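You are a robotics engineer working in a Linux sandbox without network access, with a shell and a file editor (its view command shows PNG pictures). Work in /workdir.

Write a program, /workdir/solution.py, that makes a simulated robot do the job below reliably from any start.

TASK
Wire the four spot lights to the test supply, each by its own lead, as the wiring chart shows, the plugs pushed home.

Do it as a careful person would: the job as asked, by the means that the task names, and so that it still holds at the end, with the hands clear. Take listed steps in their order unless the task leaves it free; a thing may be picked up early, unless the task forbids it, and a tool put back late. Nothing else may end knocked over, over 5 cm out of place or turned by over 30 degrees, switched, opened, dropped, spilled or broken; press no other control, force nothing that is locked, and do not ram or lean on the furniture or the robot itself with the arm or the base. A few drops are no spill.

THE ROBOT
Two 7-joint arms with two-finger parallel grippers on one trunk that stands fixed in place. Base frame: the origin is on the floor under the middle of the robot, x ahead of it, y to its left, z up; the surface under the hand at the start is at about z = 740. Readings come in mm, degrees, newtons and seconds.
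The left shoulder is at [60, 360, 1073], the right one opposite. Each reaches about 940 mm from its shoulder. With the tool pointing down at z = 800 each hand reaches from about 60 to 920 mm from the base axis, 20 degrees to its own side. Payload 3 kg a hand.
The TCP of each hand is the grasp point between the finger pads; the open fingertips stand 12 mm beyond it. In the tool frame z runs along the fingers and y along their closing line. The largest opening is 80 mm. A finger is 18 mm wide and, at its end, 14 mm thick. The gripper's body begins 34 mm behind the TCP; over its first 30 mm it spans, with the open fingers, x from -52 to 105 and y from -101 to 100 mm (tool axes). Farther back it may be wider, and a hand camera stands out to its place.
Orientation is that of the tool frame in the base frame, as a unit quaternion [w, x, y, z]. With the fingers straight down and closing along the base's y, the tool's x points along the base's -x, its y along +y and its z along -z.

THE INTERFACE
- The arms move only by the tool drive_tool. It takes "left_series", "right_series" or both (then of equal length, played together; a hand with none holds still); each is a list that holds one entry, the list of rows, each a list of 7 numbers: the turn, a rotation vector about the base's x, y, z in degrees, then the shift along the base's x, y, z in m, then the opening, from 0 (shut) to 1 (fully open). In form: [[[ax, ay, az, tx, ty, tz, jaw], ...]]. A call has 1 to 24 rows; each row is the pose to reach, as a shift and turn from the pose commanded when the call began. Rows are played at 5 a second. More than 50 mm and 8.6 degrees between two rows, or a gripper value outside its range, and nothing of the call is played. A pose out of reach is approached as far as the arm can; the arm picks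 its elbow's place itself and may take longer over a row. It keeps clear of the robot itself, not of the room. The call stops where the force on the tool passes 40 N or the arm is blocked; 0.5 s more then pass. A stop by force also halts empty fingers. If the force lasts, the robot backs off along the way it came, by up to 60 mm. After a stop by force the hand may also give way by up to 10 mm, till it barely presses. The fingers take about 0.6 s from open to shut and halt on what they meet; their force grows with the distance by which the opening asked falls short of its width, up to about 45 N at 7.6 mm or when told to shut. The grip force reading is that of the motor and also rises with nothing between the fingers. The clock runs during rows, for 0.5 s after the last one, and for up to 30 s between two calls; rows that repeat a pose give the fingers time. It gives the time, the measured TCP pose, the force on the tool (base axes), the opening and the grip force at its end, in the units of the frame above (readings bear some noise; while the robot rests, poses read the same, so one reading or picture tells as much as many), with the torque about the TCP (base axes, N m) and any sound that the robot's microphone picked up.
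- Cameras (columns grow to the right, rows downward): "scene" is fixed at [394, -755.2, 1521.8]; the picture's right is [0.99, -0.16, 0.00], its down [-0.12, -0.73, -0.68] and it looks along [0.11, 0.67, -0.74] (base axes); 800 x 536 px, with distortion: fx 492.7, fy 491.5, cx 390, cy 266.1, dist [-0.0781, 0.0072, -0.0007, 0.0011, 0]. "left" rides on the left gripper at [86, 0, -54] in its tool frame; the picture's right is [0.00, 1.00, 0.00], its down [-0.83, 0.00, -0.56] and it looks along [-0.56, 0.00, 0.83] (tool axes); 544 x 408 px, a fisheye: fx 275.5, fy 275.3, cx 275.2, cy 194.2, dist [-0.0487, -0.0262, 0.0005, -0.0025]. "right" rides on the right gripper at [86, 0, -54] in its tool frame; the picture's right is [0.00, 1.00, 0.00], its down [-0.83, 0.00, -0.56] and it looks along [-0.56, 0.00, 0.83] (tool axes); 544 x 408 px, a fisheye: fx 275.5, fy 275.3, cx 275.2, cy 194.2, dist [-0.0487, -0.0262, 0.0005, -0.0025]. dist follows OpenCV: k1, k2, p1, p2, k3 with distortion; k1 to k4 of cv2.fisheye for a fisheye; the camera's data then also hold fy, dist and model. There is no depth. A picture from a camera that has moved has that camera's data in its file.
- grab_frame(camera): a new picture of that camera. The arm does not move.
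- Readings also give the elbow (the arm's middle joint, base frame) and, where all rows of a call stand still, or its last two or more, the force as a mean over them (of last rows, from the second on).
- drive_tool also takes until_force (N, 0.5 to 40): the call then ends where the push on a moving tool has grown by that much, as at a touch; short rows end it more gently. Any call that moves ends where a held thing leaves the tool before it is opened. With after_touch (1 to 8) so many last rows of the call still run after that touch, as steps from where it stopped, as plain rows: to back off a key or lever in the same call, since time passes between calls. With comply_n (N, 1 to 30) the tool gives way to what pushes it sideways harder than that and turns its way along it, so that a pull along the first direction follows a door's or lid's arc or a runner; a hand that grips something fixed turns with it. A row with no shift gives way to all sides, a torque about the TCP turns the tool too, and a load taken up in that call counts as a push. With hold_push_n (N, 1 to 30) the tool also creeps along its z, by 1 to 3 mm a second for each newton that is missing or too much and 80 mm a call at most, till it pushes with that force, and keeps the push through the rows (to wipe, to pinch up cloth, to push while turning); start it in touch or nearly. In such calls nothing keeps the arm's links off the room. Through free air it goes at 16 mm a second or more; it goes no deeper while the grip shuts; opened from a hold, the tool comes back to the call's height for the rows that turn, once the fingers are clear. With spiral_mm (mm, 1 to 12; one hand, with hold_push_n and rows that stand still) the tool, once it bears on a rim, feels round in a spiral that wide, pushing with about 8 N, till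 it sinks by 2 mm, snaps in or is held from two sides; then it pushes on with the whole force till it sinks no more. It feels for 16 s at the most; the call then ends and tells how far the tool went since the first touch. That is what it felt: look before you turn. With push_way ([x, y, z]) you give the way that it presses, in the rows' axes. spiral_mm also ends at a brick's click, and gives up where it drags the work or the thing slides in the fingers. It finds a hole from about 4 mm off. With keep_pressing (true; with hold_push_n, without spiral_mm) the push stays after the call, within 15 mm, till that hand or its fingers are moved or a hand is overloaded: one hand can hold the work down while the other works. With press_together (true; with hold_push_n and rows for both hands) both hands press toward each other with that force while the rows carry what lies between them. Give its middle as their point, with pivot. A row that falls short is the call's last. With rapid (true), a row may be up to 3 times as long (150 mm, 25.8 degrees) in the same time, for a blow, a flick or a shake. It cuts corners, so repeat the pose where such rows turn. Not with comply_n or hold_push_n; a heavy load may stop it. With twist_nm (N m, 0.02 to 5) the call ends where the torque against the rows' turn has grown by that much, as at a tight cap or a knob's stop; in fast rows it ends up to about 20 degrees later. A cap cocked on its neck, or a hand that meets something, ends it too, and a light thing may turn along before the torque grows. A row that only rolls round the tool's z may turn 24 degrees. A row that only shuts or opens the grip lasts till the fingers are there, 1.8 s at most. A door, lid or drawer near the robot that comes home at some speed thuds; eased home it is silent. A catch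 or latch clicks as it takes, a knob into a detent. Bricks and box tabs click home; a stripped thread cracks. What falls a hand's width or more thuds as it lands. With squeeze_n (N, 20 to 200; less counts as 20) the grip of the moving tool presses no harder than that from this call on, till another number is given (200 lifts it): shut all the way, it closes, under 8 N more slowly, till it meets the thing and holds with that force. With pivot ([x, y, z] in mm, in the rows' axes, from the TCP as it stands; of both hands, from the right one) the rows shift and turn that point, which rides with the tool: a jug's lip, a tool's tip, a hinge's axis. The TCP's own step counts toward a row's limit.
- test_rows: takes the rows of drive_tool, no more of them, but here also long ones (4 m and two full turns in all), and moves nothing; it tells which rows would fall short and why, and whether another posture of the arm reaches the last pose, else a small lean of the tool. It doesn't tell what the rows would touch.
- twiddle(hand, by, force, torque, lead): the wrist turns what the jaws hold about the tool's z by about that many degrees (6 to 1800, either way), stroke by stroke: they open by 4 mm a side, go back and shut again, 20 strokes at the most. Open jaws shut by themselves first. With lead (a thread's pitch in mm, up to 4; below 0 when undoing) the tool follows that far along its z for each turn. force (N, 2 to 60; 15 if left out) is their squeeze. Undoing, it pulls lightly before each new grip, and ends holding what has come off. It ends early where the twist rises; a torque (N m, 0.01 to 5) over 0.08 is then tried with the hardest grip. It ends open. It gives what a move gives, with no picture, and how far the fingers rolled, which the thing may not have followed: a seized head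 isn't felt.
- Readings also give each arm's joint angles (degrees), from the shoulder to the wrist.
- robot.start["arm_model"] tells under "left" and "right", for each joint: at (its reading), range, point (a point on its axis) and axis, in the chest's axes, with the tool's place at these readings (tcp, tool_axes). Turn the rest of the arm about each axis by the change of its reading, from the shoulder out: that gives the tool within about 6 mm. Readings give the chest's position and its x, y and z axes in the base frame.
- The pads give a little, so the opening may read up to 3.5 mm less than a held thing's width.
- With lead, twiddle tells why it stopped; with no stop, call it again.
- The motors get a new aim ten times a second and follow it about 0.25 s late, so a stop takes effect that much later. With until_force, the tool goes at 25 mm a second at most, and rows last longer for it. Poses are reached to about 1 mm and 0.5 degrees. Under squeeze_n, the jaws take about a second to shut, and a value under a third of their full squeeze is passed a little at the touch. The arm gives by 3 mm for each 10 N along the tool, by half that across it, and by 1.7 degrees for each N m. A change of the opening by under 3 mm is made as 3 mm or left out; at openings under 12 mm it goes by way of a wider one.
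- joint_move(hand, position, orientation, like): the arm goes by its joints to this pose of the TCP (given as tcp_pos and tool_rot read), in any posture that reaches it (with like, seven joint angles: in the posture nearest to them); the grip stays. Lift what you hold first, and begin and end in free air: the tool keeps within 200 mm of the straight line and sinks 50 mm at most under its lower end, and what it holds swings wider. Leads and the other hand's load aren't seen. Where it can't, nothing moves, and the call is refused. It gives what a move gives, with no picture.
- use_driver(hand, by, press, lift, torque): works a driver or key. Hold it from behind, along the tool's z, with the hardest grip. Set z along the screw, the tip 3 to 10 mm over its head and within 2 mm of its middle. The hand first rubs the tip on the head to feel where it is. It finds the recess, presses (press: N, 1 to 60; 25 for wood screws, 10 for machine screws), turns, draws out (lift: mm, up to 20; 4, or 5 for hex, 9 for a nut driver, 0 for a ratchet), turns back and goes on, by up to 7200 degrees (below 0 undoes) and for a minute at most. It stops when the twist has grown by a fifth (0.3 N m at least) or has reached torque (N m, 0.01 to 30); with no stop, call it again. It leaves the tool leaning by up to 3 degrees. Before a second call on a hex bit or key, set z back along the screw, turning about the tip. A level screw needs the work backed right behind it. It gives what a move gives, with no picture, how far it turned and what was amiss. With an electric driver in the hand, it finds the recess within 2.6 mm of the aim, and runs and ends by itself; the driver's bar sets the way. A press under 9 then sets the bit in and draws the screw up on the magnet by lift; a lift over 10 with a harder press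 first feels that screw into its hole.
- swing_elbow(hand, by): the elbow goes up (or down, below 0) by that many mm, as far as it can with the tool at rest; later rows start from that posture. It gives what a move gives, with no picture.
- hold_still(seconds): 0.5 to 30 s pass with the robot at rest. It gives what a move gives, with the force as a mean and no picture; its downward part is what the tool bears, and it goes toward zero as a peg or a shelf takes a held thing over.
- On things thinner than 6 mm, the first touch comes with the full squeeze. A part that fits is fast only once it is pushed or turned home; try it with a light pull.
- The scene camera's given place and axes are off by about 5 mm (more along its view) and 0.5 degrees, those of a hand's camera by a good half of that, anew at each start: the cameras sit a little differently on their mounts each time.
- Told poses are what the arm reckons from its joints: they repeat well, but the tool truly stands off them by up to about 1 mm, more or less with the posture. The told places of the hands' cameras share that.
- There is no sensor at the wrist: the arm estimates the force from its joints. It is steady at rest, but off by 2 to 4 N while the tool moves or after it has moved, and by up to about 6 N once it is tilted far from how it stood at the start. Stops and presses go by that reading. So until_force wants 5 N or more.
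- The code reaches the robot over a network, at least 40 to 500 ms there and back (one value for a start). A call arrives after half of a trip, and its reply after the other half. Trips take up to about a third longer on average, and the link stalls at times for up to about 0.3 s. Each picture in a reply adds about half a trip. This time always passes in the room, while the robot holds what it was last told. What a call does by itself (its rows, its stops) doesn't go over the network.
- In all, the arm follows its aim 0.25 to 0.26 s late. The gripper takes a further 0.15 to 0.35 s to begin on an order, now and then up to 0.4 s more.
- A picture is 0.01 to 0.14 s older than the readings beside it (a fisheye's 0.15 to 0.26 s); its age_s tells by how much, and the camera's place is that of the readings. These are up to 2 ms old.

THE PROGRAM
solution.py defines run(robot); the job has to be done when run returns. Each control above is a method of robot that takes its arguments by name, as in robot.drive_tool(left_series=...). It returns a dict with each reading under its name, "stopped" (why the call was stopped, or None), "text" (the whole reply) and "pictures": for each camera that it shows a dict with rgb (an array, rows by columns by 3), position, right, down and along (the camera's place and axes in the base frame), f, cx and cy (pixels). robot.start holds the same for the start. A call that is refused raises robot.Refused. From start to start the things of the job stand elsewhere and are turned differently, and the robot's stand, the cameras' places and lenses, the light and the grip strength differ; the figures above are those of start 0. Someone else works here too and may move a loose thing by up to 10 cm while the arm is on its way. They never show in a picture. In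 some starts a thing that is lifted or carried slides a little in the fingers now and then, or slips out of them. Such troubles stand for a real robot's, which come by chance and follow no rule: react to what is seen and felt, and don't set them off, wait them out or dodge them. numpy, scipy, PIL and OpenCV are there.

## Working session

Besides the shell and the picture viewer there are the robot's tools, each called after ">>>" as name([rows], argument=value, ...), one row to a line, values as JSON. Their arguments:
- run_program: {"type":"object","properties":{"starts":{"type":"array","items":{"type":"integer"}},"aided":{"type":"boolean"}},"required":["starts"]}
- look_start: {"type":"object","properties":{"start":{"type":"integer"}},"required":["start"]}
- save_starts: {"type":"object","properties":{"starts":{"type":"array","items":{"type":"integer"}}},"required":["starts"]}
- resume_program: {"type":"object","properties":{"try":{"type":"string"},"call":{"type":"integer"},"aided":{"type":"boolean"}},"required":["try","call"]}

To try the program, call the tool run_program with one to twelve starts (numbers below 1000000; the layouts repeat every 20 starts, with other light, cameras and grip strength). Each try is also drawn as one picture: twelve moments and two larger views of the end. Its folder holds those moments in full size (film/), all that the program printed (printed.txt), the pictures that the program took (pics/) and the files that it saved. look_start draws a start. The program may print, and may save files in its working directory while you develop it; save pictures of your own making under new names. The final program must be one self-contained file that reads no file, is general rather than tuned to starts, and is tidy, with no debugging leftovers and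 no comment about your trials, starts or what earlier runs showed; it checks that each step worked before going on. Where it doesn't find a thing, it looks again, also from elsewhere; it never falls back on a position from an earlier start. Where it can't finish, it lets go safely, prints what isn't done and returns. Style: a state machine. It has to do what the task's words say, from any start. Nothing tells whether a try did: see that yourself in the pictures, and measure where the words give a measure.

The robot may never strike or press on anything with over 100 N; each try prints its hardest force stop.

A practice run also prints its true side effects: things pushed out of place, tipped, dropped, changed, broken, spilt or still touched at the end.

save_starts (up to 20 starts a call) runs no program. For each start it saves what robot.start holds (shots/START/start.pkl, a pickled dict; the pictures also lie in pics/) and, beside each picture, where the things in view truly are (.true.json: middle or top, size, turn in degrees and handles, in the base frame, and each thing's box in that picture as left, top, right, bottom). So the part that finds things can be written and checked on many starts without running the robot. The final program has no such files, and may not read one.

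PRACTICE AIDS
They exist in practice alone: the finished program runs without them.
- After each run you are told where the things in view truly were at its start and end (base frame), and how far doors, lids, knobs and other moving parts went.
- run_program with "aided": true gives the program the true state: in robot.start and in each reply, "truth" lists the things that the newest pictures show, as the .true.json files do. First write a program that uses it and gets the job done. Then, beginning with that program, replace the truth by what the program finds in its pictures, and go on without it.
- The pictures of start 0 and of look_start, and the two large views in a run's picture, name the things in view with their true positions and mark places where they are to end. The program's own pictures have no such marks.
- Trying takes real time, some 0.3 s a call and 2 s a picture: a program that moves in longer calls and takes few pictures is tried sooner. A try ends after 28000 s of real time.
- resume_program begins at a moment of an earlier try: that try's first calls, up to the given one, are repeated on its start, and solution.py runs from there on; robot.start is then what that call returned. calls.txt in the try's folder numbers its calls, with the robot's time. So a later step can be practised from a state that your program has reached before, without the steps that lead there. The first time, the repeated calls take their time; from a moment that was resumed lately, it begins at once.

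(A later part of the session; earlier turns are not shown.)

```bash
cd /workdir && ls && cat base.py && cat mot2.py && cat s1.py && cat tile.py && cat m1.py
```

```text
base.py
m1.py
mont.py
mot.py
mot2.py
pics
runs
s1.py
shots
solution.py
start0
tile.py
v
import numpy as np, cv2, json, pickle
from scipy.spatial.transform import Rotation as Rot
class Cam:
    def __init__(s,d,rgb=None):
        s.rgb=d.get('rgb') if rgb is None else rgb
        s.p=np.array(d['position'],float)
        M=np.array([d['right'],d['down'],d['along']],float).T
        u,_,vt=np.linalg.svd(M); s.R=u@vt
        s.fx=d['f']; s.fy=d.get('fy',d['f']); s.cx=d['cx']; s.cy=d['cy']; s.k=np.array(d['dist'],float); s.model=d['model']
    def proj(s,P):
        q=(np.asarray(P,float)-s.p)@s.R
        x,y,z=q[...,0],q[...,1],q[...,2]
        if s.model=='fisheye':
            r=np.hypot(x,y)+1e-12; t=np.arctan2(r,z); t2=t*t; k=s.k
            td=t*(1+t2*(k[0]+t2*(k[1]+t2*(k[2]+t2*k[3]))))
            a,b=x/r*td,y/r*td
        else:
            a,b=x/z,y/z; r2=a*a+b*b; k=s.k; g=1+r2*(k[0]+r2*(k[1]+r2*k[4]))
            a,b=a*g+2*k[2]*a*b+k[3]*(r2+2*a*a), b*g+k[2]*(r2+2*b*b)+2*k[3]*a*b
        return np.stack([s.fx*a+s.cx,s.fy*b+s.cy],-1)
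    def ray(s,uv):
        uv=np.asarray(uv,float); a=(uv[...,0]-s.cx)/s.fx; b=(uv[...,1]-s.cy)/s.fy; k=s.k
        if s.model=='fisheye':
            td=np.hypot(a,b)+1e-12; t=td.copy()
            for _ in range(20):
                t2=t*t; t=td/(1+t2*(k[0]+t2*(k[1]+t2*(k[2]+t2*k[3])))); t=np.clip(t,0,1.4)
            q=np.stack([a/td*np.sin(t),b/td*np.sin(t),np.cos(t)],-1)
        else:
            x,y=a.copy(),b.copy()
            for _ in range(10):
                r2=x*x+y*y; g=1+r2*(k[0]+r2*(k[1]+r2*k[4]))
                x,y=(a-2*k[2]*x*y-k[3]*(r2+2*x*x))/g,(b-k[2]*(r2+2*y*y)-2*k[3]*x*y)/g
            q=np.stack([x,y,np.ones_like(x)],-1); q/=np.linalg.norm(q,axis=-1,keepdims=True)
        return q@s.R.T
    def onz(s,uv,z):
        d=s.ray(uv); return s.p+d*((z-s.p[2])/d[...,2])[...,None]
def loadpic(path):
    d=json.load(open(path+'.json')); rgb=cv2.imread(path+'.png')[:,:,::-1].copy(); return Cam(d,rgb)
def load(s): return pickle.load(open(f'shots/{s}/start.pkl','rb'))
def tri(cams,uvs):
    A=np.zeros((3,3)); b=np.zeros(3)
    for c,uv in zip(cams,uvs):
        d=c.ray(np.array(uv,float)); M=np.eye(3)-np.outer(d,d); A+=M; b+=M@c.p
    X=np.linalg.solve(A,b); return X,[np.round(c.proj(X)-uv,1) for c,uv in zip(cams,uvs)]
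import numpy as np, cv2, time
from scipy.spatial.transform import Rotation as Rot
FLIP=Rot.from_quat([1,0,0,0])
def ori(head,tilt=0.0):
    return Rot.from_euler('z',head,degrees=True)*Rot.from_euler('y',-tilt,degrees=True)*FLIP
def U(h): return np.array([np.cos(np.radians(h)),np.sin(np.radians(h)),0])
Z=np.array([0,0,1.])
class Rig:
    def __init__(s,robot):
        s.r=robot; s.last=robot.start; s.jaw={h:min(1,robot.start[h+'_finger_gap']/80) for h in ('left','right')}
        s.ht={'left':np.array([180.,0]),'right':np.array([-180.,0])}
    def pose(s,h):
        q=s.last[h+'_tool_rot']; return np.array(s.last[h+'_tcp_pos'],float),Rot.from_quat([q[1],q[2],q[3],q[0]])
    def show(s,h,tag=''):
        L=s.last; p,R=s.pose(h)
        log(tag,'t',L['t'],L['stopped'],h,p,np.round((R*ori(*s.ht[h]).inv()).as_rotvec(degrees=True),1),'F',L[h+'_force'],'gap',L[h+'_finger_gap'],L[h+'_grip_force'],L[h+'_joint angles'])
        ex=[l for l in L['text'].split('\n') if not l.startswith(('left','right','chest','t:'))]
        if ex: log('     >>',ex)
    def go(s,h,p,head=None,tilt=None,jaw=None,step=40,extra=0,**kw):
        p=np.array(p,float); a=s.ht[h].copy(); b=np.array([a[0] if head is None else head,a[1] if tilt is None else tilt],float)
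        if jaw is not None: s.jaw[h]=jaw/80
        p0,R0=s.pose(h); n=max(1,int(np.ceil(np.linalg.norm(p-p0)/step)),int(np.ceil(np.linalg.norm(b-a)/7.5)))
        path=[(p0+(p-p0)*k/n,ori(*(a+(b-a)*k/n))) for k in range(1,n+1)]; path+=[path[-1]]*extra
        t0=time.time()
        for i in range(0,len(path),20):
            p0,R0=s.pose(h)
            rows=[[*map(float,(R*R0.inv()).as_rotvec(degrees=True)),*map(float,(q-p0)/1000),float(s.jaw[h])] for q,R in path[i:i+20]]
            s.last=s.r.drive_tool(**{h+'_series':[rows]},**kw)
            if s.last['stopped']: break
        s.ht[h]=b; s.show(h,'go%d %.1fs'%(n,time.time()-t0)); return s.last
    def rel(s,h,d,n=1,jaw=None,**kw):
        if jaw is not None: s.jaw[h]=jaw/80
        rows=[[0,0,0,*map(float,np.array(d)*k/n/1000),float(s.jaw[h])] for k in range(1,n+1)]
        t0=time.time(); s.last=s.r.drive_tool(**{h+'_series':[rows]},**kw); s.show(h,'rel %.1fs'%(time.time()-t0)); return s.last
    def snap(s,c):
        r=s.r.grab_frame(camera=c)
        if 'truth' in r: log('   truth',[(t['name'],t['centre'],t['tilt']) for t in (r['truth']['things'] if isinstance(r['truth'],dict) else r['truth']) if t['name']==WATCH])
        return r
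    def both(s,**tg):
        n=1; P={}
        for h,(p,head,tilt) in tg.items():
            p0,R0=s.pose(h); a=s.ht[h].copy(); b=np.array([head,tilt],float)
            n=max(n,int(np.ceil(np.linalg.norm(np.array(p)-p0)/40)),int(np.ceil(np.linalg.norm(b-a)/7.5))); P[h]=(p0,np.array(p,float),a,b)
        for i in range(0,n,20):
            A={}
            for h,(p0,p,a,b) in P.items():
                q0,R0=s.pose(h)
                A[h+'_series']=[[[*map(float,(ori(*(a+(b-a)*k/n))*R0.inv()).as_rotvec(degrees=True)),*map(float,(p0+(p-p0)*k/n-q0)/1000),float(s.jaw[h])] for k in range(i+1,min(n,i+20)+1)]]
            s.last=s.r.drive_tool(**A)
        for h in P: s.ht[h]=P[h][3]
WATCH='green plug'
def log(*a):
    with open('log.txt','a') as f: print(*a,file=f)
from base import *
import glob,time
def pics(s):
    d=f'runs/{"004" if s<10 else "005"}_start{s}/pics/'
    fs=sorted(f[:-5] for f in glob.glob(d+'*.json') if '/000_' not in f and 'true' not in f)
    return [loadpic(f) for f in fs]
def samp(img,uv):
    sh=uv.shape[:-1]; m=uv.reshape(-1,sh[-1],2).astype(np.float32)
    return cv2.remap(img,m[...,0],m[...,1],cv2.INTER_LINEAR,borderValue=np.nan).reshape(sh)
def resp(c,P):
    g=np.log(cv2.GaussianBlur(c.rgb.astype(np.float32).mean(2),(0,0),0.5)+8)
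    uv=c.proj(P); dy=c.proj(P+[0,1,0])-uv; dz=c.proj(P+[0,0,1])-uv
    mid=samp(g,uv); ring=np.array([samp(g,uv+6*(np.cos(a)*dy+np.sin(a)*dz)) for a in np.arange(8)*np.pi/4])
    r=ring.min(0)-mid-0.5*(ring.max(0)-ring.min(0))
    return np.clip(np.nan_to_num(r),0,0.4)
if __name__=='__main__':
  out=[]
  for s in range(20):
    t0=time.time()
    C=pics(s); xs=np.arange(520,780.); ys=np.arange(-600,400.)
    P=np.stack(np.broadcast_arrays(xs[:,None],ys[None],780.),-1)
    S=sum(cv2.dilate(resp(c,P),np.ones((7,5))) for c in C[2:])
    S=cv2.GaussianBlur(S,(0,0),2)
    def comb(p):
        return sum(np.roll(np.sqrt(S),-k*p,1) for k in range(4))
    a=comb(50); i,j=np.unravel_index(a.argmax(),a.shape)
    b=comb(82); b[:,j-246-60:]=0; k,l=np.unravel_index(b.argmax(),b.shape)
    print(s,'D',xs[i],ys[j],round(a.max(),2),'silver',xs[k],ys[l],round(b.max(),2),'diff',ys[j]-ys[l],'%.1f'%(time.time()-t0))
    out.append(np.clip(S*300,0,255).astype(np.uint8)[::-1,::-1])
  cv2.imwrite('v/a.png',cv2.resize(np.vstack([np.hstack(out[i:i+2]) for i in range(0,8,2)]),None,fx=0.7,fy=0.7,interpolation=cv2.INTER_AREA))
import sys,cv2,numpy as np
# tile.py out scale cols files...
out,sc,cols=sys.argv[1],float(sys.argv[2]),int(sys.argv[3]); ims=[]
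for f in sys.argv[4:]:
    im=cv2.imread(f); im=cv2.resize(im,None,fx=sc,fy=sc,interpolation=cv2.INTER_CUBIC if sc>1 else cv2.INTER_AREA)
    cv2.putText(im,f.split('/')[-1][:-4],(4,16),0,0.5,(0,255,255),1); ims.append(im)
H=max(i.shape[0] for i in ims); W=max(i.shape[1] for i in ims)
rows=(len(ims)+cols-1)//cols; M=np.zeros((H*rows,W*cols,3),np.uint8)
for k,i in enumerate(ims): M[k//cols*H:k//cols*H+i.shape[0],k%cols*W:k%cols*W+i.shape[1]]=i
cv2.imwrite(out,M)
from base import *
P='runs/002_start0/pics/'
def ortho(c,O,U,V,w,h,s):
    u,v=np.meshgrid(np.arange(w*s)/s,np.arange(h*s)/s)
    X=np.array(O,float)+u[...,None]*np.array(U,float)+v[...,None]*np.array(V,float)
    m=c.proj(X).astype(np.float32); return cv2.remap(c.rgb,m[...,0],m[...,1],cv2.INTER_CUBIC)
def grid(im,s,step,lab0,labU,labV):
    im=im.copy()
    for i in range(0,im.shape[1]//s,step):
        cv2.line(im,(i*s,0),(i*s,8),(255,255,0),1); cv2.putText(im,str(lab0[0]+i*labU),(i*s+2,20),0,0.4,(255,255,0),1)
        for j in range(0,im.shape[0]//s,step): cv2.circle(im,(i*s,j*s),1,(255,255,0),-1)
    for j in range(0,im.shape[0]//s,step):
        cv2.putText(im,str(lab0[1]+j*labV),(2,j*s+4),0,0.4,(255,255,0),1)
    return im
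def br(im,g=1.8): return np.clip(im.astype(float)*g,0,255).astype(np.uint8)
if __name__=='__main__':
    c=loadpic(P+'018_right')
    a=grid(br(ortho(c,[481.3+120,60.5,950+140],[-1,0,0],[0,0,-1],200+50,170,4),2.5),4,10,(-120,140),1,-1)
    c=loadpic(P+'015_right')
    b=grid(br(ortho(c,[418,-350,747],[0,1,0],[1,0,0],100,40,10)),10,5,(-350,418),1,1)
    cv2.imwrite('v/a.png',np.vstack([a,b])[:,:,::-1])
    k=1.7
    L=[loadpic(P+n) for n in ['002_left','005_left','009_left']]
    print('D',tri(L,[((1284-925)/k,(1131-694)/k),(296/k,430/k),(166/k,(1159-694)/k)]))
    print('C',tri(L,[((1354-925)/k,(1133-694)/k),(403/k,434/k),(263/k,(1174-694)/k)]))
    print('B',tri(L[:2],[((1427-925)/k,(1133-694)/k),(519/k,433/k)]))
    print('A',tri(L[:2],[((1497-925)/k,(1132-694)/k),(628/k,428/k)]))
    R=[loadpic(P+n) for n in ['006_right','010_right']]
    for n,u,v in [('silver',(1207,412),(1029,1126)),('gold',(1394,416),(1171,1150)),('black',(1581,409),(1400,1162)),('white',(1714,398),(1626,1148))]:
        print(n,tri(R,[((u[0]-925)/k,u[1]/k),((v[0]-925)/k,(v[1]-694)/k)]))
```

```bash
cd /workdir && ls runs runs/006_start11 runs/006_start11/pics && cat solution.py && cat runs/006_start11/log.txt | head -60; nproc; python3 -c "import cv2,scipy,numpy;print(cv2.__version__,scipy.__version__,numpy.__version__)"
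```

```text
runs:
002_start0
003_start0
004_start0
004_start1
004_start2
004_start3
004_start4
004_start5
004_start6
004_start7
004_start8
004_start9
005_start10
005_start11
005_start12
005_start13
005_start14
005_start15
005_start16
005_start17
005_start18
005_start19
006_start11

runs/006_start11:
calls.txt
film
film.png
log.txt
pics
printed.txt
solution.py

runs/006_start11/pics:
000_left.json
000_left.png
000_right.json
000_right.png
000_scene.json
000_scene.png
003_right.json
003_right.png
006_right.json
006_right.png
010_right.json
010_right.png
012_right.json
012_right.png
015_right.json
015_right.png
017_right.json
017_right.png
020_left.json
020_left.png
022_left.json
022_left.png
026_right.json
026_right.png
029_right.json
029_right.png
032_right.json
032_right.png
033_scene.json
033_scene.png
035_right.json
035_right.png
038_right.json
038_right.png
043_right.json
043_right.png
044_scene.json
044_scene.png
import numpy as np, cv2, time
from scipy.spatial.transform import Rotation as Rot
FLIP=Rot.from_quat([1,0,0,0])
def ori(head,tilt=0.0):
    return Rot.from_euler('z',head,degrees=True)*Rot.from_euler('y',-tilt,degrees=True)*FLIP
def U(h): return np.array([np.cos(np.radians(h)),np.sin(np.radians(h)),0])
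Z=np.array([0,0,1.])
class Rig:
    def __init__(s,robot):
        s.r=robot; s.last=robot.start; s.jaw={h:min(1,robot.start[h+'_finger_gap']/80) for h in ('left','right')}
        s.ht={'left':np.array([180.,0]),'right':np.array([-180.,0])}
    def pose(s,h):
        q=s.last[h+'_tool_rot']; return np.array(s.last[h+'_tcp_pos'],float),Rot.from_quat([q[1],q[2],q[3],q[0]])
    def show(s,h,tag=''):
        L=s.last; p,R=s.pose(h)
        log(tag,'t',L['t'],L['stopped'],h,p,np.round((R*ori(*s.ht[h]).inv()).as_rotvec(degrees=True),1),'F',L[h+'_force'],'gap',L[h+'_finger_gap'],L[h+'_grip_force'],L[h+'_joint angles'])
        ex=[l for l in L['text'].split('\n') if not l.startswith(('left','right','chest','t:'))]
        if ex: log('     >>',ex)
    def go(s,h,p,head=None,tilt=None,jaw=None,step=40,extra=0,**kw):
        p=np.array(p,float); a=s.ht[h].copy(); b=np.array([a[0] if head is None else head,a[1] if tilt is None else tilt],float)
        if jaw is not None: s.jaw[h]=jaw/80
        p0,R0=s.pose(h); n=max(1,int(np.ceil(np.linalg.norm(p-p0)/step)),int(np.ceil(np.linalg.norm(b-a)/7.5)))
        path=[(p0+(p-p0)*k/n,ori(*(a+(b-a)*k/n))) for k in range(1,n+1)]; path+=[path[-1]]*extra
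        t0=time.time()
        for i in range(0,len(path),20):
            p0,R0=s.pose(h)
            rows=[[*map(float,(R*R0.inv()).as_rotvec(degrees=True)),*map(float,(q-p0)/1000),float(s.jaw[h])] for q,R in path[i:i+20]]
            s.last=s.r.drive_tool(**{h+'_series':[rows]},**kw)
            if s.last['stopped']: break
        s.ht[h]=b; s.show(h,'go%d %.1fs'%(n,time.time()-t0)); return s.last
    def rel(s,h,d,n=1,jaw=None,**kw):
        if jaw is not None: s.jaw[h]=jaw/80
        rows=[[0,0,0,*map(float,np.array(d)*k/n/1000),float(s.jaw[h])] for k in range(1,n+1)]
        t0=time.time(); s.last=s.r.drive_tool(**{h+'_series':[rows]},**kw); s.show(h,'rel %.1fs'%(time.time()-t0)); return s.last
    def snap(s,c):
        r=s.r.grab_frame(camera=c)
        if 'truth' in r: log('   truth',[(t['name'],t['centre'],t['tilt']) for t in (r['truth']['things'] if isinstance(r['truth'],dict) else r['truth']) if t['name']==WATCH])
        return r
    def both(s,**tg):
        n=1; P={}
        for h,(p,head,tilt) in tg.items():
            p0,R0=s.pose(h); a=s.ht[h].copy(); b=np.array([head,tilt],float)
            n=max(n,int(np.ceil(np.linalg.norm(np.array(p)-p0)/40)),int(np.ceil(np.linalg.norm(b-a)/7.5))); P[h]=(p0,np.array(p,float),a,b)
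        for i in range(0,n,20):
            A={}
            for h,(p0,p,a,b) in P.items():
                q0,R0=s.pose(h)
                A[h+'_series']=[[[*map(float,(ori(*(a+(b-a)*k/n))*R0.inv()).as_rotvec(degrees=True)),*map(float,(p0+(p-p0)*k/n-q0)/1000),float(s.jaw[h])] for k in range(i+1,min(n,i+20)+1)]]
            s.last=s.r.drive_tool(**A)
        for h in P: s.ht[h]=P[h][3]
WATCH='green plug'
def log(*a):
    with open('log.txt','a') as f: print(*a,file=f)
def run(robot):
    g=Rig(robot); F=575; D=10
    g.both(left=([400,420,1000],90,0),right=([F-70,D-200,950],-180,-15))
    h='right'
    g.go(h,[F-70,D-190,850]); g.snap(h)
    g.go(h,[F-70,D-310,850]); g.snap(h)
    g.go(h,[F-130,D-250,900],-180,0)
    g.go(h,[F-130,D-250,870],-90,15); g.snap(h)
    g.go(h,[F-140,D-300,840],0,40); g.snap(h)
    g.go(h,[F-140,D-200,840],0,40); g.snap(h)
    g.go(h,[F-169,D-300,966],0,20); g.snap(h)
    g.go('left',[F-169,0,1000],90,-50); g.snap('left')
    g.go(h,[F-169,D-300,966],-90,0); g.snap('left')
    g.go('left',[400,420,1000],90,0)
    g.go(h,[F-100,-282,860],0,40,38); g.snap(h)
    T=np.array([562-8+2.3-1,-282,740+4+14.9])
    g.go(h,T+[-20,0,40],step=15,until_force=8); g.snap(h)
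    g.go(h,T+[0,0,20],step=15,until_force=8)
    g.go(h,T,step=5,until_force=8); g.snap(h); g.snap('scene')
    g.rel(h,[0,0,0],jaw=0); g.snap(h)
    g.rel(h,[-20,0,25],2); 
    g.rel(h,[-100,0,0],4); g.snap(h)
    g.rel(h,[0,0,-24],2); g.rel(h,[0,0,0],2,jaw=40); g.rel(h,[0,0,50],2); g.snap(h); g.snap('scene')
go3 0.8s t 4.6 None right [ 504.3 -180.4  850.5] [-0.4 -0.1 -0.2] F [0.0, 1.2, -0.1] gap 79.9 0.1 [8.6, 11.8, 8.5, 146.9, -42.9, 9.6, 58.4]
   truth [('green plug', [456.0, 160.0, 747.0], 90), ('green plug', [562.0, -282.0, 747.0], 90)]
go3 1.0s t 6.5 None right [ 505.2 -299.6  849. ] [0.4 0.1 0.4] F [-0.7, 4.7, 0.0] gap 79.9 0.1 [-8.7, 9.0, 10.2, 154.0, -33.6, 2.6, 34.2]
   truth [('green plug', [456.0, 160.0, 747.0], 90), ('green plug', [562.0, -282.0, 747.0], 90)]
go3 0.5s t 8.2 None right [ 444.9 -240.2  900.1] [-0.3 -0.3 -0.2] F [0.6, 1.7, -0.2] gap 79.9 0.0 [-10.6, -6.9, 29.1, 155.6, 5.8, 30.4, 13.5]
go13 2.1s t 11.5 None right [ 445.  -239.9  870.6] [-0.1  0.2 -0. ] F [-0.1, 2.2, 1.0] gap 79.9 0.0 [-6.9, 1.3, 27.1, 151.1, -25.6, 36.0, -48.1]
   truth [('green plug', [456.0, 160.0, 747.0], 90), ('green plug', [562.0, -282.0, 747.0], 90)]
go13 2.3s t 15.4 None right [ 435.4 -289.7  840.3] [ 0.1 -0.2  0.3] F [-0.5, 5.1, -2.9] gap 79.9 0.0 [-12.2, 3.3, 21.6, 156.3, -160.5, 20.4, -12.1]
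   truth [('green plug', [456.0, 160.0, 747.0], 90), ('green plug', [562.0, -282.0, 747.0], 90)]
go3 0.6s t 17.1 None right [ 434.4 -190.8  839.4] [-0.3  0.  -0.2] F [-1.7, 3.7, -2.5] gap 79.9 0.0 [-3.1, 6.8, 26.5, 153.3, -133.6, 24.5, -27.4]
   truth [('green plug', [456.0, 160.0, 747.0], 90), ('green plug', [562.0, -282.0, 747.0], 90)]
go5 1.3s t 20.1 None right [ 406.5 -289.4  966.5] [0.3 0.1 0.1] F [0.8, 3.6, -2.7] gap 79.9 0.0 [24.2, -33.0, -19.2, 172.8, -33.9, 22.0, -144.1]
   truth [('green plug', [456.0, 160.0, 747.0], 90), ('green plug', [562.0, -282.0, 747.0], 90)]
go11 1.7s t 23.4 None left [4.0610e+02 1.0000e-01 1.0002e+03] [-0.2  0.   0.1] F [1.5, 2.2, -1.0] gap 79.9 0.1 [63.9, -9.0, -22.8, 146.5, 82.5, 32.7, -119.5]
   truth [('green plug', [456.0, 160.0, 747.0], 90), ('green plug', [562.0, -282.0, 747.0], 90)]
go13 1.8s t 27.1 None right [ 405.7 -290.4  965.7] [-0.1  0.1  0.2] F [0.7, 1.5, 0.2] gap 79.9 0.0 [17.5, -25.2, -6.7, 161.5, -4.1, 43.8, -75.8]
   truth [('green plug', [456.0, 160.0, 747.0], 90), ('green plug', [562.0, -282.0, 747.0], 90)]
go11 2.0s t 30.4 None left [399.2 419.3 999.6] [-0.2 -0.2 -0.2] F [0.6, -1.6, -0.5] gap 79.9 0.2 [7.4, -32.7, -18.4, 160.3, -12.3, 51.5, -90.7]
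go14 2.0s t 34.0 None right [ 475.1 -281.1  860.4] [0.2 0.2 0.3] F [-3.3, 5.5, -1.2] gap 38.2 0.0 [2.9, 4.7, 5.8, 149.1, -157.0, 14.4, -16.1]
   truth [('green plug', [456.0, 160.0, 747.0], 90), ('green plug', [562.0, -282.0, 747.0], 90)]
go6 2.6s t 38.5 None right [ 535.4 -282.5  798.1] [-0.2 -0.1 -0.3] F [-0.7, 4.4, 0.0] gap 38.2 0.0 [1.8, 21.4, 6.0, 136.9, -159.0, 19.4, -15.5]
   truth [('green plug', [456.0, 160.0, 747.0], 90), ('green plug', [562.0, -282.0, 747.0], 90)]
go2 1.1s t 40.8 None right [ 554.7 -281.7  779.8] [-0.2 -0.1  0.2] F [-1.8, 2.9, -1.8] gap 38.2 0.1 [1.3, 26.3, 6.2, 132.5, -160.1, 19.8, -15.5]
go5 2.2s t 42.7 stopped in row 5 (right hand): the force on the tool changed by as much as was asked; the commanded pose now lies on the row's line, as far along as the tool got right [ 555.3 -281.5  763.1] [0.6 0.1 0.1] F [-2.1, 4.3, -0.9] gap 38.2 0.3 [0.2, 29.0, 7.3, 131.5, -162.0, 21.3, -13.8]
     >> ["stopped in row 5 (right hand): the force on the tool changed by as much as was asked; the commanded pose now lies on the row's line, as far along as the tool got"]
   truth [('green plug', [456.0, 160.0, 747.0], 90), ('green plug', [563.0, -281.0, 748.0], 96)]
   truth [('green plug', [563.0, -281.0, 748.0], 96)]
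rel 1.7s t 44.6 None right [ 556.1 -281.9  762.8] [0.5 0.  0. ] F [-2.4, 4.4, -2.3] gap 26.6 38.9 [0.2, 29.1, 7.3, 131.4, -162.1, 21.2, -13.9]
   truth [('green plug', [567.0, -281.0, 747.0], 89)]
rel 2.0s t 46.1 None right [ 535.3 -282.6  787.7] [0.5 0.1 0. ] F [1.0, 5.6, -3.4] gap 26.6 38.9 [0.2, 23.2, 7.5, 136.4, -161.4, 20.4, -13.8]
rel 3.1s t 47.7 None right [ 435.2 -282.3  788. ] [ 0.1  0.3 -0.3] F [-0.5, 5.6, -2.8] gap 26.6 38.6 [1.0, 13.8, 10.3, 154.3, -161.0, 28.6, -9.6]
   truth [('green plug', [446.0, -282.0, 773.0], 90)]
rel 1.7s t 49.2 None right [ 435.3 -281.7  764.6] [ 0.1  0.2 -0.3] F [-2.0, 4.1, -2.4] gap 26.6 38.9 [1.1, 18.8, 10.3, 153.1, -162.0, 32.4, -8.8]
rel 1.7s t 50.5 None right [ 435.2 -281.7  764.5] [ 0.1  0.3 -0.3] F [-2.1, 4.1, -2.4] gap 39.6 0.0 [1.0, 18.7, 10.3, 153.1, -162.0, 32.3, -8.8]
rel 0.5s t 51.7 None right [ 435.3 -282.1  813.9] [ 0.1  0.3 -0.3] F [-1.7, 3.6, -2.4] gap 39.6 0.1 [0.9, 8.6, 10.2, 155.2, -159.6, 24.3, -10.9]
   truth [('green plug', [445.0, -281.0, 747.0], 90)]
   truth [('green plug', [456.0, 160.0, 747.0], 90), ('green plug', [445.0, -281.0, 747.0], 90)]
2
4.12.0 1.16.1 2.3.5
```

```bash
cd /workdir && P=runs/006_start11/pics; python3 tile.py v/a.png 1.2 3 $P/003_right.png $P/006_right.png $P/010_right.png $P/012_right.png $P/015_right.png $P/017_right.png $P/020_left.png $P/022_left.png $P/026_right.png; python3 tile.py v/b.png 1.2 3 $P/029_right.png $P/032_right.png $P/035_right.png $P/038_right.png $P/043_right.png $P/044_scene.png
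```

```text
(no output)
```

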